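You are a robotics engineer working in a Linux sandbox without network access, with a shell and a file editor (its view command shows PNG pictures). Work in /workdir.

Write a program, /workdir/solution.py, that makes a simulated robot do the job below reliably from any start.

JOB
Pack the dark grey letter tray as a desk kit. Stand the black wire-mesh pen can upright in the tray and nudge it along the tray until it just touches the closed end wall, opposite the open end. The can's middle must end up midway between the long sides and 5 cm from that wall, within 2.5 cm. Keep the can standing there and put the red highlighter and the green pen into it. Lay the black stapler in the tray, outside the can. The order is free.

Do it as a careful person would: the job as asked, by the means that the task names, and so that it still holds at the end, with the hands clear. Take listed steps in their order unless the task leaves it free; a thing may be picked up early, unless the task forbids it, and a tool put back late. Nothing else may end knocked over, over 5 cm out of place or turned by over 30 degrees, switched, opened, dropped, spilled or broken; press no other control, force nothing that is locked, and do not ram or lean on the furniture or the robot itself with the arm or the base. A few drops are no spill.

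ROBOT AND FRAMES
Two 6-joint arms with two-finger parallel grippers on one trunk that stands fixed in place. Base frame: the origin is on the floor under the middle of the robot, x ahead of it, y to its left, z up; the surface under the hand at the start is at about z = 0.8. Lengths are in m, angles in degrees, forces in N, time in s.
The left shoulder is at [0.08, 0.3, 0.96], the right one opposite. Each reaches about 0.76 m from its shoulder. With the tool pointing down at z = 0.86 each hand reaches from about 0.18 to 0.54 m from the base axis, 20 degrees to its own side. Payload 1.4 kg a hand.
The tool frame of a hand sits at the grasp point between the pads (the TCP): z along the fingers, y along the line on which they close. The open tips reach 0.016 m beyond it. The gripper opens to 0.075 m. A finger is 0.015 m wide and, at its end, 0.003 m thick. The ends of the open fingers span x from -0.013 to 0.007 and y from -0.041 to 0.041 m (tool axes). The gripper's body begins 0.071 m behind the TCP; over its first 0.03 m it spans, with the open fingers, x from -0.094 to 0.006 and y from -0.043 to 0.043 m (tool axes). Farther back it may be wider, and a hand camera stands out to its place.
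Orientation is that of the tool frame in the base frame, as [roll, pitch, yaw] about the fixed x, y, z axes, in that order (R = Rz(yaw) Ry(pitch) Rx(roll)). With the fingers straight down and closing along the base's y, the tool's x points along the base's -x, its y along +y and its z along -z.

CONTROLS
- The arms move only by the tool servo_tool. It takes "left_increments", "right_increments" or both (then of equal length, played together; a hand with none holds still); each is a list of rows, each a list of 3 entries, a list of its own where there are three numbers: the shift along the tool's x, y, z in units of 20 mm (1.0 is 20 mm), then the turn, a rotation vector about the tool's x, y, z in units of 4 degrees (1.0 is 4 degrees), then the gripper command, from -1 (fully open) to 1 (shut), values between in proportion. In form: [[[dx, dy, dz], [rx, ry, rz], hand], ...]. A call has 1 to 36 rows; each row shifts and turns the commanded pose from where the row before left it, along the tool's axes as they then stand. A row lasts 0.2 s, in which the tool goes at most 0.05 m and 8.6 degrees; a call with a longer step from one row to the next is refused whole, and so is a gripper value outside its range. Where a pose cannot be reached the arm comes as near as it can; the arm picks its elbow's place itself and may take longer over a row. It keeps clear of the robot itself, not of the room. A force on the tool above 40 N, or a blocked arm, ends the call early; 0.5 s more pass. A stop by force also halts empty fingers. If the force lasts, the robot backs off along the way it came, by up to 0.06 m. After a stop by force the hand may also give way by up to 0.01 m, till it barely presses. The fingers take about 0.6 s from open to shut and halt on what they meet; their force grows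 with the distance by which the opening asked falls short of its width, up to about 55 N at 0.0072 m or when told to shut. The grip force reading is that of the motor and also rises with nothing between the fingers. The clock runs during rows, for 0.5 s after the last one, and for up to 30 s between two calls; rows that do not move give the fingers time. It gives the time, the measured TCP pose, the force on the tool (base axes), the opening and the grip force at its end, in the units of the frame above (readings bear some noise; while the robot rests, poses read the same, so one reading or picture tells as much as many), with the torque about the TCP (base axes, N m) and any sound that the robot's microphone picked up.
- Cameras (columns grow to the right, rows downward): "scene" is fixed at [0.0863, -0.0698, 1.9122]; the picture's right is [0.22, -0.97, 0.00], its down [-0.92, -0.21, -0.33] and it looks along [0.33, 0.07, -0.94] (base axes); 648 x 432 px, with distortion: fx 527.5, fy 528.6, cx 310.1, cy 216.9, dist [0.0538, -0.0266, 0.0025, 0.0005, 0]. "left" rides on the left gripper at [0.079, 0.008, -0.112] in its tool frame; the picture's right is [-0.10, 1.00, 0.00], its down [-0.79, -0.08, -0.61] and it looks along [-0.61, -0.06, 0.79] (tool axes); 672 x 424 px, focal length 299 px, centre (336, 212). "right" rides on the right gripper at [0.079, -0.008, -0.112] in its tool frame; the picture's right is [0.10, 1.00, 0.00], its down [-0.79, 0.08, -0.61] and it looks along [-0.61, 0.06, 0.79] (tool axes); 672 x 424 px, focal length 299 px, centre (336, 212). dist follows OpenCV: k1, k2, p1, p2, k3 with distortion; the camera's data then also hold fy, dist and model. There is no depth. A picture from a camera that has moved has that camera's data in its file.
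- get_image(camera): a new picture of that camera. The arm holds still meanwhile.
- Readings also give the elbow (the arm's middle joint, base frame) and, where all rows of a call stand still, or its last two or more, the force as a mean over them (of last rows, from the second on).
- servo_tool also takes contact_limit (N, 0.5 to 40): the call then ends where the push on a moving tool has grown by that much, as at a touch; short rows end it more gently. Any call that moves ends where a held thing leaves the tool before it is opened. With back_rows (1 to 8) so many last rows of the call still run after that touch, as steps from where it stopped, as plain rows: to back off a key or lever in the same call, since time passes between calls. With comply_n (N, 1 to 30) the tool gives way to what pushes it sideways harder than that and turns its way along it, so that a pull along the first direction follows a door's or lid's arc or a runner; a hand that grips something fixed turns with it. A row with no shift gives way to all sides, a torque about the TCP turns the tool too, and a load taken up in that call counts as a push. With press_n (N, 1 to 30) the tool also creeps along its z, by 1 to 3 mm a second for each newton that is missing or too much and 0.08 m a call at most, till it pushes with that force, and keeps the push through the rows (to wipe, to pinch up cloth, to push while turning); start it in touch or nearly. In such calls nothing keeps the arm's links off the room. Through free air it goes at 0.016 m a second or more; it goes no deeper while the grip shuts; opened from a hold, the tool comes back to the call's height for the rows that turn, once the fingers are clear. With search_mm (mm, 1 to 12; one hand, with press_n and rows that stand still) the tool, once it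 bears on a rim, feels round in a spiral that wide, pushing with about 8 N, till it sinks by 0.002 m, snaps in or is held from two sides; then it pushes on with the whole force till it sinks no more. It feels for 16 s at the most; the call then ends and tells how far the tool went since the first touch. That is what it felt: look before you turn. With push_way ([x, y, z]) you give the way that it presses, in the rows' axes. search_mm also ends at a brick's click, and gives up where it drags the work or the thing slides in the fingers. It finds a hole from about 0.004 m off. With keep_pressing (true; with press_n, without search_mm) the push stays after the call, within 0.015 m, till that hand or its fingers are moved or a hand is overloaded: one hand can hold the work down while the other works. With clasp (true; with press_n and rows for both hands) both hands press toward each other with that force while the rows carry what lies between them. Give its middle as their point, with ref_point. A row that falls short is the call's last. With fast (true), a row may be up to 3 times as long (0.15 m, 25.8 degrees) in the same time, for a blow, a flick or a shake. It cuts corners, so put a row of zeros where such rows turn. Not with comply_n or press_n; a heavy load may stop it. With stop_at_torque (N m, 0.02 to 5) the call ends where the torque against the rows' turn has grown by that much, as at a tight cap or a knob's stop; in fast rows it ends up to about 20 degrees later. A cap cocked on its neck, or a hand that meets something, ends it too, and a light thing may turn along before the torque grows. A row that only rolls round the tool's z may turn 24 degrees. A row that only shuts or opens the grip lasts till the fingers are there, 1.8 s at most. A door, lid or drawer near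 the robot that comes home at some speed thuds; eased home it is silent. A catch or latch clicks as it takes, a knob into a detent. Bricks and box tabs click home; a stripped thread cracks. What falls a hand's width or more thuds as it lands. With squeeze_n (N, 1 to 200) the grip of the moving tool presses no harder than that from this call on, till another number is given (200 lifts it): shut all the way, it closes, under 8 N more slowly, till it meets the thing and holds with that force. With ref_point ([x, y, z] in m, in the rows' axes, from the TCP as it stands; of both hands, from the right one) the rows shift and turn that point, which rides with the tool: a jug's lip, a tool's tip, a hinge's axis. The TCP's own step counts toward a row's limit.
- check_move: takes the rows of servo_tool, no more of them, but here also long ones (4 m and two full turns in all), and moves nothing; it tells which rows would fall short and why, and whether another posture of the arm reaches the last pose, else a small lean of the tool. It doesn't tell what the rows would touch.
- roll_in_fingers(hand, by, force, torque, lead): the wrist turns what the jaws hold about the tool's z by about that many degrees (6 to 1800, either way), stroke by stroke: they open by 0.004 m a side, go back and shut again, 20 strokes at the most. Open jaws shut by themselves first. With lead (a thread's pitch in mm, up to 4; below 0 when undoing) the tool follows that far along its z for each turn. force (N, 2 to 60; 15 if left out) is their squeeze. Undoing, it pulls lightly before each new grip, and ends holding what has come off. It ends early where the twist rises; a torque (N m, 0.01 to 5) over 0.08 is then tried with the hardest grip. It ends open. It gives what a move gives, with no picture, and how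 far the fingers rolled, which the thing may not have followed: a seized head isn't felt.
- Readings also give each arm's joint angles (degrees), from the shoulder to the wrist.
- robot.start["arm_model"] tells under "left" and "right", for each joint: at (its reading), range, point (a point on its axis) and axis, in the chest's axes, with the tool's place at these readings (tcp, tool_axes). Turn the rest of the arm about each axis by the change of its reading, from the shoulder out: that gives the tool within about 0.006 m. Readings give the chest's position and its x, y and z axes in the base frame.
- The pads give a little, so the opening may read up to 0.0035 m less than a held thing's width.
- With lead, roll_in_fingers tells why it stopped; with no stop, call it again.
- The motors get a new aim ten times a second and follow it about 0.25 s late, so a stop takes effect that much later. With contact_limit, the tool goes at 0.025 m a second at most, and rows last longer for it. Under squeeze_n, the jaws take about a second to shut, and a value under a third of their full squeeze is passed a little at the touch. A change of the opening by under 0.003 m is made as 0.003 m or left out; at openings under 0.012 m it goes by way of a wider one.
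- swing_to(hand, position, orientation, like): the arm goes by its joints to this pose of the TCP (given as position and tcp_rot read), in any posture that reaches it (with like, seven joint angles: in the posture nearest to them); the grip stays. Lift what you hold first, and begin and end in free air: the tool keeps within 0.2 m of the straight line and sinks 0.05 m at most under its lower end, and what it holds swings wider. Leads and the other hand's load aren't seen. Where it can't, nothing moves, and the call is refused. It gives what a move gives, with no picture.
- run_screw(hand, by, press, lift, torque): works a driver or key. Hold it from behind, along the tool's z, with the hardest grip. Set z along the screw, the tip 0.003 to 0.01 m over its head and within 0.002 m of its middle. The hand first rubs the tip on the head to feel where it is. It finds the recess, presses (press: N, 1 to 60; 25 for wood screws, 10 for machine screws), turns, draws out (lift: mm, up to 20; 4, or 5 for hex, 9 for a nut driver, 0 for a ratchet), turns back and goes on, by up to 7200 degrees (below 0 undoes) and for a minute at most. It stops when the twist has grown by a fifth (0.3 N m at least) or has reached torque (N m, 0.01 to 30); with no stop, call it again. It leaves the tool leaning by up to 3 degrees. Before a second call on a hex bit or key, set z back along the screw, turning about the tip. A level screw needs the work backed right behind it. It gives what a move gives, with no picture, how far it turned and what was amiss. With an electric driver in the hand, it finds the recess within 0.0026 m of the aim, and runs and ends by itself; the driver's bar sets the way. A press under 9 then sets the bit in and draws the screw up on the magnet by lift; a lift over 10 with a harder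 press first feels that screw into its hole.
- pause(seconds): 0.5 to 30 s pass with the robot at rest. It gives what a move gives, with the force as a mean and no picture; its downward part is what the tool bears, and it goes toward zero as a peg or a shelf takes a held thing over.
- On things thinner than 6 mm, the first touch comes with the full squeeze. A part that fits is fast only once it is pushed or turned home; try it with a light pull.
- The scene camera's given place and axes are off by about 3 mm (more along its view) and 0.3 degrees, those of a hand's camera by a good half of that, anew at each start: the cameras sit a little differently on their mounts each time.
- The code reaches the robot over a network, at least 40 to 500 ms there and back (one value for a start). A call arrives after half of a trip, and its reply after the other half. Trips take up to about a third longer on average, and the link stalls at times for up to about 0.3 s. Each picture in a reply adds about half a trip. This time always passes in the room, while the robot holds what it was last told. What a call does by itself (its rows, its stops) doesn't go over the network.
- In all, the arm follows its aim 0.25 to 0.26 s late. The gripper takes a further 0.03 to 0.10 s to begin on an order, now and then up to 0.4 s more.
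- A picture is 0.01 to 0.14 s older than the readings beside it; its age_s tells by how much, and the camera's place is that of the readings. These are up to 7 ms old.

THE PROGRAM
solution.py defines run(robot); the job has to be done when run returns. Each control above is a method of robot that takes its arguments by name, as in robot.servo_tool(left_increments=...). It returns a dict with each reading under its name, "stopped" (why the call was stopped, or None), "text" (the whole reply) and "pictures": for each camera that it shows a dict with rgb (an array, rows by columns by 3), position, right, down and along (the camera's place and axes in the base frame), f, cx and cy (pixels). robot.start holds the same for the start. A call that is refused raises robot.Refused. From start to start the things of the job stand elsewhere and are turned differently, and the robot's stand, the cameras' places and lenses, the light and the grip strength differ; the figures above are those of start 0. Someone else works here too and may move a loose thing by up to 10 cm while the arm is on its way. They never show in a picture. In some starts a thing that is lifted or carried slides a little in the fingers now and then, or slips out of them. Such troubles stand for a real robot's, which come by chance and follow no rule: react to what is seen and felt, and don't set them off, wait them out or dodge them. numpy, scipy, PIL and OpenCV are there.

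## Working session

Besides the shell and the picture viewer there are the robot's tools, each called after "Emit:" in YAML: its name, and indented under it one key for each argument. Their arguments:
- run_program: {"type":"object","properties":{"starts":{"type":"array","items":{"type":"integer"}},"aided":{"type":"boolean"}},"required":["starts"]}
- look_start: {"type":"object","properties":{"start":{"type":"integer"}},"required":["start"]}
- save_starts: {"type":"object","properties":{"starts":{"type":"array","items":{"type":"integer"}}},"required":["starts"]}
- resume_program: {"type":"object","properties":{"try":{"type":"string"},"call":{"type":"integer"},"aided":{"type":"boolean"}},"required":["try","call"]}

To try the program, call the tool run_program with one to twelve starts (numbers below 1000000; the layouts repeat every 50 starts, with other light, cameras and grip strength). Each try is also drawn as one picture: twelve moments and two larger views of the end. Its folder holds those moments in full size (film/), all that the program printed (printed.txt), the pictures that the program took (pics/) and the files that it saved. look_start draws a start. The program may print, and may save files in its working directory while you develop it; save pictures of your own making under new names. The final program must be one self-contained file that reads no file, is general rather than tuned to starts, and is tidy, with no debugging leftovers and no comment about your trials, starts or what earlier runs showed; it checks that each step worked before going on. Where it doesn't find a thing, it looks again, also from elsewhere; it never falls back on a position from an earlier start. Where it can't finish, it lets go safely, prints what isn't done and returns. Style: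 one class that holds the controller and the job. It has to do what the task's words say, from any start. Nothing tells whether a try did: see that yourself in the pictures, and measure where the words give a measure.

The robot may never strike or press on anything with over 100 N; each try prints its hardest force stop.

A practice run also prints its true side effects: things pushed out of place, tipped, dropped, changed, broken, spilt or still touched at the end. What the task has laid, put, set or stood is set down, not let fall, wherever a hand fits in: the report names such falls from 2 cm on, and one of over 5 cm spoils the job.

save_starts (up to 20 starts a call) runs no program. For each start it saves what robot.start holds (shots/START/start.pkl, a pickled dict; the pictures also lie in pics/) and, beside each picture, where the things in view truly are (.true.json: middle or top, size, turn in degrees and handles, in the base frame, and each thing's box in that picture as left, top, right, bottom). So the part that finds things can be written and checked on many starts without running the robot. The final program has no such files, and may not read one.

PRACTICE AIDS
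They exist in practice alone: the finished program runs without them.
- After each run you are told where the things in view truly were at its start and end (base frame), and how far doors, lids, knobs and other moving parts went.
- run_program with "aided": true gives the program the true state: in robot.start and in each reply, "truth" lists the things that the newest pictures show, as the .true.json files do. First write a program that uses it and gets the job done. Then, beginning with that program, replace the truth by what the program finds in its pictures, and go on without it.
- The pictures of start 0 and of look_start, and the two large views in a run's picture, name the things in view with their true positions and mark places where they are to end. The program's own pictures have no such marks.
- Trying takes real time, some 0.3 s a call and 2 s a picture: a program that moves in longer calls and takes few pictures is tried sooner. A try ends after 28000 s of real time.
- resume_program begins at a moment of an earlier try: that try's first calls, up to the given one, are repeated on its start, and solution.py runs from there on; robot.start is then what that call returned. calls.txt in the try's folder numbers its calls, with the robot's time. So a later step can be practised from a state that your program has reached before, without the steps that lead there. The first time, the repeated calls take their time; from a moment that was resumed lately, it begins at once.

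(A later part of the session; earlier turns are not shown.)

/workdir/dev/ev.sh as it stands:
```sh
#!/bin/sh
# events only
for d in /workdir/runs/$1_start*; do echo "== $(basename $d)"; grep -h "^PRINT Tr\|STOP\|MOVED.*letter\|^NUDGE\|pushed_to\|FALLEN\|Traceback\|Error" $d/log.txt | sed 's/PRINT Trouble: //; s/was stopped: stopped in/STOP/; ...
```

```bash
cd /workdir && dev/ev.sh 014 | cut -c1-420; grep -n "" runs/014_start8/log.txt | awk '/PLAN can/{p=1} p' | grep -v "travel<park" | sed 's/<approach<pick//; s/<pick//; s/<approach<put//; s/ off \[[^]]*\]//' | cut -c1-210 | head -60
```

```text
== 014_start0
 STOP #35 withdraw<pick ;the right arm STOP row 7 (right hand): slip; STOP #52 withdraw<pick ;the left arm STOP row 7 (left hand): slip;NUDGE from [61 -10 4] l 0.6 w60 a0; tray #106 [0 2 0] ; pushed_to -3.6;
   end [125 -9 4] true [124 -5 4]
== 014_start1
NUDGE from [59 1 4] l 1.5 w57 a1; pushed_to -15.0; tray #72 [-3 0 0] ;the left hand met something on its way down;
   end [122 -1 4] true [124 1 4]
== 014_start11
NUDGE from [54 -1 4] l 1.1 w60 a0; tray #102 [5 0 0] ; pushed_to 5.0; tray #135 [2 0 0] ; STOP #196 withdraw<pick ;the left arm STOP row 6 (left hand): slip;
   end [128 0 4] true [124 0 4]
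== 014_start12
NUDGE from [54 2 4] r 1.5 w56 a0; pushed_to 3.0;NUDGE from [89 5 4] l 0.5 w53 a0; pushed_to 3.3;
   end [127 -1 4] true [125 -4 4]
== 014_start15
NUDGE from [42 32 4] l 1.7 w57 a0;the left hand does not see the can where it was;NUDGE from [-57 13 4] r 7.0 w43 a0; pushed_to -0.2;NUDGE from [111 -1 4] l 1.0 w60 a0; pushed_to -3.6;
   end [125 -4 4] true [124 -0 4]
== 014_start16
NUDGE from [64 3 4] l 0.8 w43 a0; pushed_to -0.1;NUDGE from [119 13 4] l 0.6 w60 a-1; pushed_to 3.4;
   end [125 6 4] true [125 -2 4]
== 014_start17
 tray #35 [0 3 0] ; STOP #35 withdraw<pick ;the right arm STOP row 9 (right hand): slip;NUDGE from [53 4 4] l 1.3 w59 a0; pushed_to -6.4; tray #125 [2 -1 0] ;
   end [125 1 4] true [124 -1 4]
== 014_start20
NUDGE from [57 7 4] l 0.5 w59 a0;the left hand does not see the can where it was;NUDGE from [-7 59 4] l 0.6 w58 a0; pushed_to -3.1;
   end [124 -1 4] true [124 -4 4]
== 014_start23
NUDGE from [60 -5 4] l 0.7 w60 a0; tray #71 [2 2 0] ; pushed_to -0.9;
   end [127 -5 4] true [123 -3 4]
== 014_start3
NUDGE from [55 0 4] l 1.1 w46 a0; pushed_to 3.0;
   end [129 -3 4] true [124 -3 4]
== 014_start59
the fingers met something on the way to the can;NUDGE from [81 -54 4] l 2.8 w60 a0; pushed_to -1.0;
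   end [121 4 4] true [122 2 4]
== 014_start8
 STOP #38 travel<show<approach<put ;the right arm STOP row 6 (right hand): slip;SURVEY #41 tra 0.55/1.0[2 -5]-0 | can 0.39/1.0[-2 -2] FALLEN 90 | sta 0.88/1.0[0 -4]+0 | hig 0.63/1.;found no way to move the can;SURVEY #42 tra 0.55/1.0[2 -5]-0 | can 0.37/1.0[-1 -2] FALLEN 90 | sta 0.89/1.0[0 -4]-0 | hig 0.63/1.;found no way to move the can;SURVEY #43 tra 0.55/1.0[2 -5]-0 | can 0.38/1.0[-1 -2] FALLEN 90 | sta 0.88/1.0[0
   end [8 -249 40] true [26 -207 -13]
17:PLAN can right 2.7 stand None
18:    #22 t76 r jaws n2 at [206 -510 1037] e[-1 0 -1] a0.3 F[0 -1 1] w0.0520  
19:    #24 t82 r travel<show n21 at [530 -350 1017] e[0 1 -3] a0.3 F[-5 0 -1] w0.0520  
20:  sight #25 r show [ -3  12  94  30  -2 -30] jump [-1 3 1] tra 0.23/0.5[2 -5]-0 *can 0.58/1.0[1 -1]
21:    #26 t85 r travel n9 at [583 -220 975] e[-1 -2 -0] a0.3 F[1 0 2] w0.0520  
22:    #28 t87 r descend n5 at [585 -218 941] e[1 0 2] a0.5 F[1 -0 2] w0.0520  
23:  sight #29 r descend [  7  23 102   0   4   2] jump [-1 -3 0] tra 0.34/0.4[2 -5]-0 *can 0.67/0.7[2 -0]
24:    #30 t90 r descend n5 at [584 -217 915] e[-0 1 -0] a0.5 F[1 -1 3] w0.0520  
25:  sight #31 r descend [  8  26 104  -4   4   1] jump [-0 -0 0] tra 0.36/0.4[2 -5]-0 *can 0.48/0.7[2 -0]
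26:    #32 t92 r land<land<descend n4 at [586 -219 898] e[1 -1 -0] a0.4 F[0 -0 1] w0.0520  
27:    #33 t93 r land<land<descend n4 at [584 -218 886] e[-1 0 0] a0.4 F[1 -0 2] w0.0520  
28:  landed 0
29:  MOVED #34 pen pot [585 -255 849] by [-3 3 1] yaw 53.0 48.0 tilt 1
30:    #34 t96 r jaws n2 at [585 -216 886] e[1 2 1] a0.6 F[5 -0 2] w0.0101  
31:    #35 t98 r withdraw n9 at [580 -218 965] e[-5 0 -11] a1.7 F[-1 0 -4] w0.0098 held-err [5 -2 0] tilt 2/1 
32:  load #36 can 0.21/0.5 change [-3 0 -0] [ 3. -2.  3.] before held-err [5 -2 0] tilt 2/1 after held-err [5 -1 3] tilt 1/1
33:  STOP #38 travel<show time: 101.1 | left_position: [0.2044, 0.5183, 1.0437] | left_tcp_rot: [176.3, 32.9, -127.2] | left_contact_force: [-0.4, 0.3, 0.7] | left_torque: [-0.01, 0.05, -0.03] | left_opening: 0
34:PRINT Trouble: the right arm was stopped: stopped in row 6 (right hand): the held thing left the tool; the commanded pose is now the measured one
35:  MOVED #39 pen pot [622 -73 845] by [56 0 -5] yaw 9.0 -180.0 tilt 90
36:    #39 t102 r jaws<recover<recover n2 at [593 -190 1014] e[0 -0 -0] a0.1 F[-0 -1 0] w0.0445  
37:  MOVED #40 pen pot [678 -73 840] by [9 0 0] yaw -180.0 -180.0 tilt 90
39:SURVEY #41 tra 0.55/1.0[2 -5]-0 | can 0.39/1.0[-2 -2] FALLEN 90 | sta 0.88/1.0[0 -4]+0 | hig 0.63/1.0[-0 -0]+2 | pen 0.66/1.0[1 0]+1 [] can in tray [8 -248 40] true [25 -206 -13]
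40:PRINT Trouble: found no way to move the can
41:SURVEY #42 tra 0.55/1.0[2 -5]-0 | can 0.37/1.0[-1 -2] FALLEN 90 | sta 0.89/1.0[0 -4]-0 | hig 0.63/1.0[-0 -0]+2 | pen 0.66/1.0[1 0]+1 [] can in tray [9 -249 40] true [25 -206 -13]
42:PRINT Trouble: found no way to move the can
43:SURVEY #43 tra 0.55/1.0[2 -5]-0 | can 0.38/1.0[-1 -2] FALLEN 90 | sta 0.88/1.0[0 -4]+0 | hig 0.63/1.0[-0 -0]+2 | pen 0.66/1.0[0 0]+1 [] can in tray [8 -249 40] true [25 -206 -13]
44:PRINT Trouble: found no way to move the can
45:SURVEY #44 tra 0.55/1.0[2 -5]-0 | can 0.36/1.0[-1 -1] FALLEN 91 | sta 0.88/1.0[0 -4]+0 | hig 0.63/1.0[-0 -0]+2 | pen 0.66/1.0[1 0]+1 [] can in tray [9 -248 40] true [25 -206 -13]
46:PRINT Trouble: found no way to move the can
47:SURVEY #45 tra 0.54/1.0[2 -6]-0 | can 0.39/1.0[-2 -1] FALLEN 91 | sta 0.88/1.0[0 -4]-0 | hig 0.63/1.0[-0 -0]+2 | pen 0.65/1.0[1 0]+1 [] can in tray [9 -248 40] true [25 -206 -13]
48:PRINT Trouble: found no way to move the can
49:SURVEY #46 tra 0.55/1.0[2 -5]-0 | can 0.39/1.0[-2 -2] FALLEN 90 | sta 0.88/1.0[0 -4]+0 | hig 0.63/1.0[-0 -0]+2 | pen 0.65/1.0[1 0]+1 [] can in tray [7 -249 40] true [25 -206 -13]
50:PRINT Trouble: found no way to move the can
51:SURVEY #47 tra 0.54/1.0[2 -6]-0 | can 0.38/1.0[-2 -2] FALLEN 90 | sta 0.88/1.0[0 -4]+0 | hig 0.63/1.0[-0 -0]+2 | pen 0.66/1.0[1 0]+1 [] can in tray [8 -248 40] true [25 -206 -13]
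52:PRINT Trouble: found no way to move the can
53:SURVEY #48 tra 0.55/1.0[2 -5]-0 | can 0.35/1.0[-1 -2] FALLEN 90 | sta 0.88/1.0[0 -4]-0 | hig 0.63/1.0[-0 -0]+2 | pen 0.66/1.0[1 0]+0 [] can in tray [9 -248 40] true [25 -206 -13]
54:PLAN stapler left 0.5 stand None
55:    #49 t182 l jaws n2 at [205 510 1038] e[-1 0 -1] a0.3 F[-0 -0 -0] w0.0700  
56:    #52 t193 l travel<show n44 at [362 166 944] e[0 -3 1] a0.5 F[-1 2 0] w0.0700  
57:  sight #53 l show [-33   5 108  56   4  91] jump [5 1 1] tra 0.74/0.4[0 -5]-0 *sta 0.87/0.8[0 -4]+0 hig 0.47/0.4[0 -1]+2
58:    #54 t196 l travel n4 at [322 181 931] e[-4 2 -1] a1.0 F[3 -2 1] w0.0700  
59:    #56 t198 l descend n5 at [327 180 895] e[1 1 -1] a0.3 F[2 -0 2] w0.0700  
60:  sight #57 l descend [-34   6 117  54   1  88] jump [1 0 0] tra 0.71/0.3[-0 -5]-0 *sta 0.73/0.9[-1 -4]+0 hig 0.49/1.0[0 -1]+1 pen 0.29/0.6[1 0]+0
61:    #58 t201 l descend n5 at [323 178 871] e[-1 -1 -1] a0.3 F[-1 1 2] w0.0700  
62:  sight #59 l descend [-35   7 122  48   2  87] jump [1 0 0] tra 0.69/0.3[-1 -5]-0 *sta 0.76/0.9[-2 -5]+0 hig 0.40/0.8[1 -2]+1 pen 0.65/0.6[1 2]+1
63:    #60 t204 l land<land<descend n4 at [324 178 854] e[0 -0 -0] a0.3 F[1 -1 2] w0.0700  
64:    #61 t205 l land<land<descend n4 at [323 179 841] e[-1 0 -1] a0.3 F[-0 0 1] w0.0700  
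65:  landed -1
66:    #62 t207 l jaws n2 at [323 179 840] e[0 0 -1] a0.1 F[-0 -0 2] w0.0348  
67:    #63 t210 l withdraw n9 at [321 179 928] e[-2 1 -4] a1.1 F[1 -0 -4] w0.0348 held-err [-1 -4 1] tilt 1/1 
68:  load #63 stapler 0.65/0.6 change [0 0 0] [0. 0. 0.] before held-err [-1 -4 1] tilt 1/1 after held-err [-1 -4 1] tilt 1/1
69:    #65 t215 l travel<show n15 at [534 143 955] e[-5 -1 -8] a1.6 F[-9 4 -5] w0.0348 held-err [0 2 -4] tilt 10/9 
70:  sight #66 l show [-26  46  46  77   6  87] jump [-6 -4 4] *tra 0.76/0.3[-0 -2]-0 can 0.42/0.7[-0 -53]
71:    #67 t217 l travel n4 at [515 113 929] e[2 -0 -8] a0.5 F[8 -3 -0] w0.0348 held-err [-7 -5 1] tilt 6/6 
72:  load #68 stapler 0.65/1.0 change [0 0 0] [0. 0. 0.] before held-err [-6 -5 1] tilt 6/6 after held-err [-6 -5 1] tilt 6/6
73:    #69 t219 l descend<put n4 at [518 112 906] e[0 1 6] a0.5 F[-5 3 -2] w0.0348 held-err [-6 -2 -1] tilt 2/4 
74:  sight #70 l descend<put [-28  53  43  78   3  89] jump [0 0 1] *tra 0.84/0.3[0 -2]-0 can 0.54/0.4[-1 -53]
75:    #71 t222 l descend<put n6 at [521 109 872] e[-0 -1 -4] a0.3 F[2 -1 -1] w0.0347 held-err [-7 -4 1] tilt 1/5 
76:  sight #72 l descend<put [-29  57  45  75   3  89] jump [1 2 1] *tra 0.77/0.2[1 -3]-0 can 0.71/0.2[-2 -53]
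77:    #73 t224 l land<land<descend<put n4 at [522 110 857] e[0 1 -2] a0.4 F[-7 4 -2] w0.0346 held-err [-6 -2 -0] tilt 0/7 
```

```bash
cd /workdir && wc -l src/*.py && cat src/a_head.py src/b_motion.py
```

```text
  128 src/a_head.py
  295 src/b_motion.py
  440 src/c_vision.py
  397 src/d_job.py
  121 src/e_tail.py
 1381 total
"""Packs a letter tray as a desk kit: pen can against the closed end, two pens in the can, stapler beside it.

The job runs as a loop: look at the table, do the first step that is still open, look again.
Poses are 4 x 4 matrices in the base frame, lengths are in m and angles in degrees. A thing's frame
lies under its middle, with x along it (for the tray: toward the closed end). An arm's angles are
azimuth, shoulder, elbow, wrist pitch, wrist swing and roll.
"""
from collections import Counter
from types import SimpleNamespace as Record

import cv2
import numpy as np
from numpy.linalg import inv, norm
from scipy.optimize import least_squares
from scipy.spatial.transform import Rotation

TABLE = 0.8
TRAY_FLOOR, TRAY_HEIGHT = 0.004, 0.072
TRAY_OUTSIDE, TRAY_INSIDE = np.array([0.17, 0.125]), np.array([0.164, 0.1175])
CAN_RADIUS, CAN_BORE, CAN_HEIGHT, CAN_FLOOR = 0.04, 0.036, 0.098, 0.003
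CAN_AT_WALL = TRAY_INSIDE[0] - CAN_RADIUS
SIZES = {'highlighter': (0.122, 0.017, 0.017), 'pen': (0.142, 0.01, 0.01), 'stapler': (0.15, 0.038, 0.058)}
PENS = ('highlighter', 'pen')
STEPS = ('can', 'nudge', 'stapler', 'highlighter', 'pen')

# Per thing: the opening to come down with, the opening to let go with, the squeeze (N) and the lift.
HANDLING = {
    'can': Record(opening=0.052, release=0.036, squeeze=35, lift=0.09),
    'highlighter': Record(opening=0.042, release=0.036, squeeze=25, lift=0.07),
    'pen': Record(opening=0.036, release=0.03, squeeze=25, lift=0.07),
    'stapler': Record(opening=0.07, release=0.058, squeeze=45, lift=0.09),
}

FULL_OPENING, FINGERTIP = 0.075, 0.016
SHOULDER_AHEAD, ELBOW_STRAIGHT, WRIST_LENGTH, WRIST_TO_TCP = 0.02, 13.8, 0.0741, (0.0445, 0, 0.166)
HAND_CAMERA = np.array([0.079, 0, -0.112])
LOWEST = np.array([-100, -80, ELBOW_STRAIGHT, -86, -86, -116])
HIGHEST = np.array([100, 110, 165, 86, 86, 116])
OFFSET_SPREAD = np.array([1.2, 1.0, 1.4, 2.4, 2.2, 3.2])
OFFSET_DRIFT = np.array([0.5, 0.5, 0.6, 0.8, 0.8, 1.0])
POSTURE_WEIGHTS = np.array([1, 1, 1, 0.6, 0.6, 0.4])
UNFIT = 11
WORKPLACE, NEAR = np.array([0.48, 0, TABLE]), 0.025
RUN_UP, OVERSHOOT, TOUCH, LOOSE_TOUCH = 0.016, 0.005, 0.0025, 0.006
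DOWN = np.diag([-1., 1, -1, 1])
DARK, BLACK, RED, GREEN = range(4)

# Per thing: the colour map, its level and the height at which a core of some radius is filled with that level, the
# steps of a search in place and turn, and the scores from which a fit counts where it was expected and elsewhere.
LOOKS = {
    'tray': Record(colour=DARK, level=0.55, height=0.03, core=0.11, fill=0.3, step=0.014, turn=6, sure=0.3, found=0.35),
    'can': Record(colour=BLACK, level=0.6, height=0.004, core=0.016, fill=0.9, step=0.004, turn=360, sure=0.22, found=0.3),
    'stapler': Record(colour=BLACK, level=0.6, height=0.03, core=0.008, fill=0.9, step=0.007, turn=8, sure=0.26, found=0.5),
    'highlighter': Record(colour=RED, level=0.65, height=0.008, core=0, fill=0.9, step=0.004, turn=8, sure=0.35, found=0.45),
    'pen': Record(colour=GREEN, level=0.7, height=0.005, core=0, fill=0.9, step=0.004, turn=6, sure=0.3, found=0.45),
}
FALLEN_CAN = Record(colour=BLACK, level=0.6, height=CAN_RADIUS, core=0.035, fill=0.25, step=0.006, turn=9)


def pose(x=0., y=0., z=0., yaw=0., pitch=0., roll=0.):
    """Poses with R = Rz(yaw) Ry(pitch) Rx(roll); the arguments broadcast."""
    x, y, z, *angles = np.broadcast_arrays(x, y, z, yaw, pitch, roll)
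    (ca, cb, cc), (sa, sb, sc) = np.cos(np.radians(angles)), np.sin(np.radians(angles))
    zero = np.zeros(x.shape)
    return np.stack([ca * cb, ca * sb * sc - sa * cc, ca * sb * cc + sa * sc, x,
                     sa * cb, sa * sb * sc + ca * cc, sa * sb * cc - ca * sc, y,
                     -sb, cb * sc, cb * cc, z, zero, zero, zero, zero + 1], -1).reshape(x.shape + (4, 4))


def apply(poses, points):
    """Points (M x 3) carried by each of the poses."""
    return np.asarray(points) @ np.swapaxes(poses[..., :3, :3], -1, -2) + poses[..., None, :3, 3]


def spot(poses):
    """The position part of poses."""
    return poses[..., :3, 3]


def shift(vectors):
    """Poses that only translate."""
    return pose(*np.moveaxis(np.asarray(vectors, float), -1, 0))


def displaced(frame, changes):
    """A frame shifted by x, y and z and turned about the vertical, for each row of changes."""
    return shift(spot(frame) + changes[..., :3]) @ pose(yaw=changes[..., 3]) @ shift(-spot(frame)) @ frame


def upright(frames):
    return frames[..., 2, 2] > 0.8


def bearing(vectors):
    """The direction of vectors about the vertical."""
    return np.degrees(np.arctan2(vectors[..., 1], vectors[..., 0]))


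def grid(*axes):
    """All combinations of the given values, as one flat array per axis."""
    return [axis.ravel() for axis in np.meshgrid(*axes, indexing='ij')]


def circle(radius, height, count):
    """Points on a level circle."""
    angle = np.arange(count) * 2 * np.pi / count
    return np.c_[radius * np.cos(angle), radius * np.sin(angle), np.full(count, height)]


class DeskKit:
    """The controller of both arms and the job that they do."""

    def __init__(self, robot):
        self.robot = robot
        self.reading = robot.start
        self.random = np.random.default_rng(0)
        self.outlines = self.make_outlines()
        self.things = {}
        self.scores = {}
        self.doubts = []
        self.close_ups = []
        self.done = set()
        self.tries = Counter()
        self.front = None
        self.clutter = np.ones((120, 140))
        self.can_stands = None
        self.arms = [self.make_arm('left', 1), self.make_arm('right', -1)]

    # ------------------------------------------------------------------ kinematics

    def make_arm(self, name, side):
        """An arm's measures and running state. `offset` is its true angles less its read ones."""
        points = np.array(self.robot.start['arm_model'][name]['point'])
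        arm = Record(name=name, side=side, root=self.robot.start['chest position'] + points[0] * [1, 1, 0],
                     upper=norm(points[3] - points[2]), fore=norm(points[4] - points[3]),
                     offset=np.zeros(6), doubt=np.diag(OFFSET_SPREAD ** 2), sighted=None,
                     slack=np.zeros(6), lag=np.zeros(6), width=FULL_OPENING, load=None, spots=np.zeros((0, 5)),
                     rest=np.array([55. * side, -20, 110, 60, 0, 0]))
        arm.aim = self.read_tool(arm)
        arm.angles = self.measure(arm)
        return arm

    def read_tool(self, arm):
        return pose(*self.reading[arm.name + '_position'], *self.reading[arm.name + '_tcp_rot'][::-1])

    def measure(self, arm):
        """The arm's true angles by the last reading."""
        return self.inverse(arm, self.read_tool(arm)) + arm.offset

    @staticmethod
    def chain(arm, angles):
        """The shoulder, the elbow, the wrist's pitch joint and the wrist's centre."""
        azimuth, shoulder, elbow, pitch = np.radians(np.moveaxis(angles, -1, 0)[:4])
        slopes = [np.pi / 2 + 0 * shoulder, shoulder, shoulder + elbow - np.radians(ELBOW_STRAIGHT),
                  shoulder + elbow + pitch]
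        links = [length * np.stack([np.sin(slope) * np.cos(azimuth), np.sin(slope) * np.sin(azimuth), np.cos(slope)], -1)
                 for length, slope in zip((SHOULDER_AHEAD, arm.upper, arm.fore, WRIST_LENGTH), slopes)]
        return arm.root + np.cumsum(links, 0)

    def forward(self, arm, angles):
        azimuth, shoulder, elbow, pitch, swing, roll = np.moveaxis(angles, -1, 0)
        wrist = pose(*np.moveaxis(self.chain(arm, angles)[-1], -1, 0), azimuth, shoulder + elbow + pitch - 180, swing)
        return wrist @ DOWN @ pose(yaw=roll) @ pose(*WRIST_TO_TCP)

    @staticmethod
    def solve(arm, tools):
        """The angles for tool poses, and the leeway: the degrees left to a joint's end or the mm left to full stretch."""
        axes = tools[..., :3, :3]
        wrist = spot(tools) - axes @ WRIST_TO_TCP - arm.root
        azimuth = np.arctan2(wrist[..., 1], wrist[..., 0])
        cos, sin = np.cos(azimuth), np.sin(azimuth)
        along = axes[..., 2]
        tilt = np.arctan2(along[..., 0] * cos + along[..., 1] * sin, -along[..., 2])
        swing = np.arcsin(np.clip(along[..., 1] * cos - along[..., 0] * sin, -1, 1))
        back = -np.stack([np.cos(tilt) * cos, np.cos(tilt) * sin, np.sin(tilt)], -1)
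        roll = np.arctan2(-(back * axes[..., 1]).sum(-1), (back * axes[..., 0]).sum(-1))
        out = norm(wrist[..., :2], axis=-1) - SHOULDER_AHEAD - WRIST_LENGTH * np.sin(tilt)
        up = wrist[..., 2] + WRIST_LENGTH * np.cos(tilt)
        bend = np.arccos(np.clip((out ** 2 + up ** 2 - arm.upper ** 2 - arm.fore ** 2) / (2 * arm.upper * arm.fore), -1, 1))
        shoulder = np.arctan2(out, up) - np.arctan2(arm.fore * np.sin(bend), arm.upper + arm.fore * np.cos(bend))
        elbow = bend + np.radians(ELBOW_STRAIGHT)
        angles = np.degrees(np.stack([azimuth, shoulder, elbow, np.pi - tilt - shoulder - elbow, swing, roll], -1))
        room = np.minimum(angles - np.maximum(arm.offset, 0) - LOWEST, HIGHEST + np.minimum(arm.offset, 0) - angles)
        return angles, np.minimum(room.min(-1), 1000 * (arm.upper + arm.fore - np.hypot(out, up)) - 2.5)

    def inverse(self, arm, tools):
        return self.solve(arm, tools)[0]

    def leeway(self, arm, tools):
        return self.solve(arm, tools)[1]

    # ------------------------------------------------------------------ motion

    def command(self, arm, rows, **options):
        """Plays rows of (shift, turn) with the arm's present opening; raises if the robot stops them."""
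        grip = float(np.clip(1 - 2 * arm.width / FULL_OPENING, -1, 1))
        rows = [[list(step / 0.02), list(turn / 4), grip] for step, turn in rows]
        for first in range(0, len(rows), 36):
            self.reading = self.robot.servo_tool(**{arm.name + '_increments': rows[first:first + 36]}, **options)
            stop = self.reading['stopped']
            if stop:
                arm.aim, arm.angles = self.read_tool(arm), self.measure(arm)
                arm.slack, arm.lag = np.zeros(6), np.zeros(6)
                if arm.load and 'left the tool' in stop:
                    self.unload(arm)
                raise RuntimeError('the %s arm was stopped: %s' % (arm.name, stop[:120]))

    def follow(self, arm, path, pace, touching=False):
        """Moves along a path of true angles, leading each joint by its dead band and by how it lagged last time."""
        path = np.vstack([arm.angles, np.clip(path, LOWEST + arm.offset, HIGHEST + arm.offset)])
        tools = self.forward(arm, path)
        steps = inv(tools[:-1]) @ tools[1:]
        turns = np.degrees(Rotation.from_matrix(steps[:, :3, :3]).magnitude())
        progress = np.r_[0, np.cumsum(np.maximum(norm(spot(steps), axis=1) / pace, turns / 5) + 1e-9)]
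        share = np.linspace(0, 1, int(1.2 * progress[-1]) + 3)[1:]
        eased = (share - 0.1 * np.sin(2 * np.pi * share)) * progress[-1]
        rows = []
        for angles in np.stack([np.interp(eased, progress, joint) for joint in path.T], -1):
            arm.slack = np.clip(arm.slack + (angles - arm.angles) / 0.12, -1, 1)
            arm.lag = arm.lag * np.exp(-norm((angles - arm.angles) * POSTURE_WEIGHTS) / 120)
            dead_band = np.array([0.2, np.interp(angles[1], [-20, 60], [0.35, 0.95]), 0.45, 0.4, 0.2, 0.15])
            aim = self.forward(arm, angles - arm.offset + arm.lag + dead_band * arm.slack)
            step = inv(arm.aim) @ aim
            turn = Rotation.from_matrix(step[:3, :3]).as_rotvec()
            parts = int(max(norm(spot(step)) / 0.048, np.degrees(norm(turn)) / 8.3)) + 1
            rows += [(Rotation.from_rotvec(-turn * part / parts).apply(spot(step) / parts), np.degrees(turn) / parts)
                     for part in range(parts)]
            arm.aim, arm.angles = aim, angles
        self.command(arm, rows)
        if not touching:
            found = self.measure(arm)
            arm.lag, arm.angles = np.clip(arm.lag + arm.angles - found, -4, 4), found

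    def slide(self, arm, tools, pace=0.012, touching=False):
        """Moves through tool poses that lie close together, fading out how far the hand is off the first."""
        path = self.inverse(arm, tools)
        self.follow(arm, path + np.outer(np.linspace(1, 0, len(path)), arm.angles - path[0]), pace, touching)

    def travel(self, arm, goal):
        """Goes to the given angles by the clearest of a number of paths: raised, swung early or late, or bowed."""
        span = goal - arm.angles
        share = np.linspace(0, 1, int(np.abs(span * POSTURE_WEIGHTS).max() / 1.5) + 12)
        ends = self.clearance(arm, np.array([arm.angles, goal]))
        allowed = np.minimum(0.035, np.minimum(ends[0] + 0.15 * share, ends[1] + 0.15 * (1 - share)))
        shapes = np.outer([0, 2, 4, 7, 10, 14, 20], [0, -1, 0, 0.5, 0, 0, 0])
        options = []
        for spread in (0.5, 1, 1, 0.6, 0.4, 0.3, 0):
            bows, delays = shapes[:, :6], shapes[:, 6].clip(-0.9, 0.9)
            warp = np.multiply.outer(np.outer(delays, np.minimum(share, 1 - share)), [-1, 1, 1, 1, 1, 1])
            bow = np.minimum(1, 1.5 * np.sin(np.pi * share))[:, None] * bows[:, None]
            paths = np.clip(arm.angles + (share[:, None] + warp) * span + bow, LOWEST + arm.offset, HIGHEST + arm.offset)
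            lack = (allowed - self.clearance(arm, paths.reshape(-1, 6)).reshape(len(shapes), -1)).max(1)
            options += zip(np.maximum(lack, 0) / 0.001 + norm(bows, axis=1) / 5 + np.abs(delays), lack, paths, shapes)
            _, lack, path, shape = min(options, key=lambda option: option[0])
            if lack < 0.004:
                break
            shapes = self.random.normal(shape, spread * np.array([8, 10, 14, 12, 6, 0, 0.7]), (50, 7))
        if lack > 0.02:
            raise RuntimeError('no clear way for the %s arm' % arm.name)
        self.follow(arm, path, 0.02 if arm.load else 0.03)

    def jaws(self, arm, width, **options):
        """Sets the opening and returns what it reads then."""
        arm.width = width
        self.command(arm, [(np.zeros(3), np.zeros(3))] * 2, **options)
        return self.reading[arm.name + '_opening']

    def ascent(self, arm, tools, way, give, shares):
        """Poses along `way` from the tools; `give` leans and draws in the far end so that it stays in reach."""
        shares = np.reshape(shares, (-1,) + (1,) * (tools.ndim - 2))
        pivot = shift(spot(tools)) @ pose(yaw=bearing(spot(tools) - arm.root))
        lean = pose(x=-0.0015 * give * shares ** 2, pitch=-give * shares ** 2)
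        return shift(shares[..., None] * way) @ pivot @ lean @ inv(pivot) @ tools

    def way_out(self, arm, tool, way):
        """The straightest reachable run of poses from the tool pose along `way`."""
        runs = [self.ascent(arm, tool, np.asarray(way), give, np.linspace(0, 1, 16)) for give in (0, 3, 6, 10, 15, 22, 30)]
        return max(runs, key=lambda run: np.minimum(self.leeway(arm, run), 3).sum())

    def withdraw(self, arm, way):
        self.slide(arm, self.way_out(arm, self.forward(arm, arm.angles), way), 0.015)

    def rise(self, arm):
        """Lifts the fingers and their load above the things on the table."""
        tool = self.forward(arm, arm.angles)
        lowest = spot(tool)[2] - FINGERTIP
        if arm.load:
            lowest = min(lowest, apply(tool @ inv(arm.load.grasp), self.balls(arm.load.name)[0])[:, 2].min())
        if lowest < TABLE + 0.115:
            self.withdraw(arm, [0, 0, TABLE + 0.14 - lowest])

    def park(self, arm):
        """Folds the arm away to its side."""
        if np.abs(arm.angles - arm.rest).max() > 10:
            self.rise(arm)
            self.travel(arm, arm.rest)

    # ------------------------------------------------------------------ room and clearance

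    @staticmethod
    def finger_points(widths, count):
        """Points on the edges and backs of both fingers, in the tool frame, for each opening."""
        depth = FINGERTIP - 0.068 * np.linspace(0, 1, count) ** 1.3
        stations = [-0.052, -0.04, -0.018, FINGERTIP]
        slant = np.interp(depth, stations, [-0.094, -0.065, -0.04, -0.006])
        thick = np.interp(depth, stations, [0.027, 0.027, 0.011, 0.003])
        finger = np.vstack([np.c_[0.006 + across * (slant - 0.006), out * thick, depth]
                            for across, out in ((0, 0), (0, 1), (0.5, 1), (1, 0.7), (1, 0))])
        finger = finger + np.multiply.outer(widths, [0, 0.5, 0])[..., None, :]
        return np.concatenate([finger, finger * [1, -1, 1]], -2)

    def arm_parts(self, arm, angles):
        """Groups of balls (centres, radius) that cover the arm up to the roots of the fingers."""
        tools, (shoulder, elbow, wrist, centre) = self.forward(arm, angles), self.chain(arm, angles)
        share = np.linspace(0, 1, 5)[:, None]
        body = np.stack(grid([-0.076, -0.044, -0.012], [-0.028, 0, 0.028], [-0.078]), -1)
        return [(apply(tools, body), 0.023),
                (apply(tools, [[-0.0445, 0, -0.11], [-0.0445, 0, -0.14]]), 0.035),
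                (apply(tools, [[x, 0.008 * arm.side, -0.118] for x in (0, 0.017, 0.034, 0.051, 0.068)]), 0.009),
                (apply(tools, [[0.085, 0.008 * arm.side, -0.118]]), 0.018)] + [
            (start[..., None, :] + share * (end - start)[..., None, :], 0.045)
            for start, end in ((centre, wrist), (wrist, elbow), (elbow, shoulder))]

    @staticmethod
    def balls(name):
        """Centres and radius of balls that stand for a carried thing."""
        if name == 'can':
            return np.vstack([circle(CAN_RADIUS - 0.004, z, 14) for z in (0.004, 0.05, CAN_HEIGHT - 0.004)]), 0.004
        length, width, height = SIZES[name]
        x, z = grid(np.linspace(width - length, length - width, 12) / 2, np.unique([width / 2, height - width / 2]))
        return np.c_[x, 0 * x, z], width / 2

    def obstacles(self):
        """Boxes (name, frame, half size): the things, the robot's stand, and the sides where other gear may stand."""
        boxes = []

        def add(name, frame, low, high):
            boxes.append((name, frame @ shift(np.add(low, high) / 2), np.abs(np.subtract(high, low)) / 2))

        add('stand', np.eye(4), (-0.3, -0.42, 0), (0.14, 0.42, 0.895))
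        add('stand', np.eye(4), (-0.1, -0.06, 0), (0.06, 0.06, 2))
        left, right, back = 0.15, -0.15, 0.7
        for name, frame in self.things.items():
            if name in SIZES and not (name in PENS and name in self.done):
                add(name, frame, np.multiply(SIZES[name], [-0.5, -0.5, 0]), np.multiply(SIZES[name], [0.5, 0.5, 1]))
            reach = np.stack(grid([-1, 1], [-1, 1], [0]), -1) * ([*TRAY_OUTSIDE, 0] if name == 'tray' else 0.05)
            x, y, _ = apply(frame, reach).T
            left, right, back = max(left, y.max()), min(right, y.min()), max(back, x.max())
        if 'tray' in self.things:
            tray, (x, y), (inner_x, inner_y) = self.things['tray'], TRAY_OUTSIDE, TRAY_INSIDE
            add('floor', tray, (-x, -y, 0), (x, y, TRAY_FLOOR))
            add('tray', tray, (inner_x, -y, 0), (x, y, TRAY_HEIGHT))
            add('tray', tray, (-x, -y, 0), (-inner_x, y, 0.024))
            for side in (-1, 1):
                add('tray', tray, (-x, side * inner_y, 0), (x, side * y, TRAY_HEIGHT))
                add('tray', tray, (-x, side * (y - 0.035), 0), (-inner_x, side * y, TRAY_HEIGHT))
        add('gear', np.eye(4), (0.48, max(left + 0.03, 0.32), 0), (2, 2, 2))
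        add('gear', np.eye(4), (0.68, left + 0.02, 0), (2, 2, TABLE + 0.2))
        add('gear', np.eye(4), (0.56, -2, 0), (2, right - 0.04, TABLE + 0.13))
        add('gear', np.eye(4), (back + 0.05, -2, 0), (2, 2, 2))
        return boxes

    def distance(self, points, skip=()):
        """The distance of points from everything on the table and from the table itself."""
        points = points.astype(np.float32)
        gap = points[..., 2] - (-1 if 'table' in skip else TABLE)
        for name, frame, half in self.obstacles():
            if name not in skip:
                beyond = np.abs(apply(inv(frame).astype(np.float32), points)) - half.astype(np.float32)
                outside = np.maximum(beyond, 0) ** 2
                inside = np.minimum(np.maximum(np.maximum(beyond[..., 0], beyond[..., 1]), beyond[..., 2]), 0)
                gap = np.minimum(gap, np.sqrt(outside[..., 0] + outside[..., 1] + outside[..., 2]) + inside)
        if 'can' in self.things and 'can' not in skip:
            x, y, z = np.moveaxis(apply(inv(self.things['can']), points), -1, 0)
            aside = np.hypot(x, y) - CAN_RADIUS + 0.0015
            aside = np.where(z < CAN_FLOOR, np.maximum(aside, 0), np.abs(aside))
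            above = np.maximum(np.abs(z - CAN_HEIGHT / 2) - CAN_HEIGHT / 2, 0)
            gap = np.minimum(gap, np.hypot(aside, above) - 0.0015)
            if self.done & set(PENS) and 'pens' not in skip:
                gap = np.minimum(gap, np.hypot(aside, np.maximum(z - CAN_HEIGHT - 0.025, 0)) - 0.015)
        return gap

    def clearance(self, arm, angles, width=None, load=None, touch=()):
        """The least gap around the arm and its load. The fingers and the load may meet what `touch` names."""
        load = load or arm.load
        held = (load.name,) if load else ()
        tools = self.forward(arm, angles)
        fingers = apply(tools, self.finger_points(arm.width if width is None else width, 8))
        gap = self.distance(fingers, held + touch).min(-1)
        parts = self.arm_parts(arm, angles)
        centres = np.concatenate([part for part, _ in parts], -2)[..., :-2, :]
        radii = np.concatenate([np.full(part.shape[-2], radius) for part, radius in parts])[:-2]
        other = next(other for other in self.arms if other is not arm)
        around = np.minimum(self.distance(centres, held), np.hypot(
            np.maximum(self.from_clutter(centres), 0), np.maximum(centres[..., 2] - TABLE - 0.03, 0)))
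        around = np.minimum(around, norm(centres - self.chain(other, other.angles)[-1], axis=-1) - 0.17)
        around = np.minimum(around, norm(centres - arm.root, axis=-1) - 0.06)
        gap = np.minimum(gap, (around - radii).min(-1))
        if load:
            centres, radius = self.balls(load.name)
            gap = np.minimum(gap, self.distance(apply(tools @ inv(load.grasp), centres), held + touch).min(-1) - radius)
        return gap

    def rate(self, arm, tools, width, touch, name=None, grasps=None, way=(0, 0, 0.08)):
        """The cost of working at each tool pose (over UNFIT where it can't be done), with `name` held by `grasps`."""
        shape = tools.shape[:-2]
        tools = tools.reshape(-1, 4, 4)
        way = np.broadcast_to(way, shape + (3,)).reshape(-1, 3)
        angles, room = self.solve(arm, tools)
        cost = np.full(len(tools), np.inf)
        for chunk in np.array_split(np.flatnonzero(room > 0), np.count_nonzero(room > 0) // 1000 + 1):
            if not len(chunk):
                continue
            above = np.max([np.minimum(self.leeway(arm, self.ascent(arm, tools[chunk], way[chunk], give, 1.)[0]), 5)
                            - give / 2 for give in (0, 6, 15)], 0)
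            load = name and Record(name=name, grasp=np.broadcast_to(grasps, shape + (4, 4)).reshape(-1, 4, 4)[chunk])
            gap = self.clearance(arm, angles[chunk], np.broadcast_to(width, shape).ravel()[chunk], load, touch)
            strain = (np.maximum(1 - room[chunk] / 12, 0) ** 2 + np.maximum(1 - above / 5, 0) ** 2 / 4
                      + (angles[chunk, 4] / 100) ** 2 + (angles[chunk, 5] / 250) ** 2)
            squeeze = 5 * np.maximum(1 - gap / 0.024, 0) ** 2 + 2000 * np.maximum(0.004 - gap, 0)
            cost[chunk] = np.where(above > -10, strain + squeeze, np.inf)
        return cost.reshape(shape)
```

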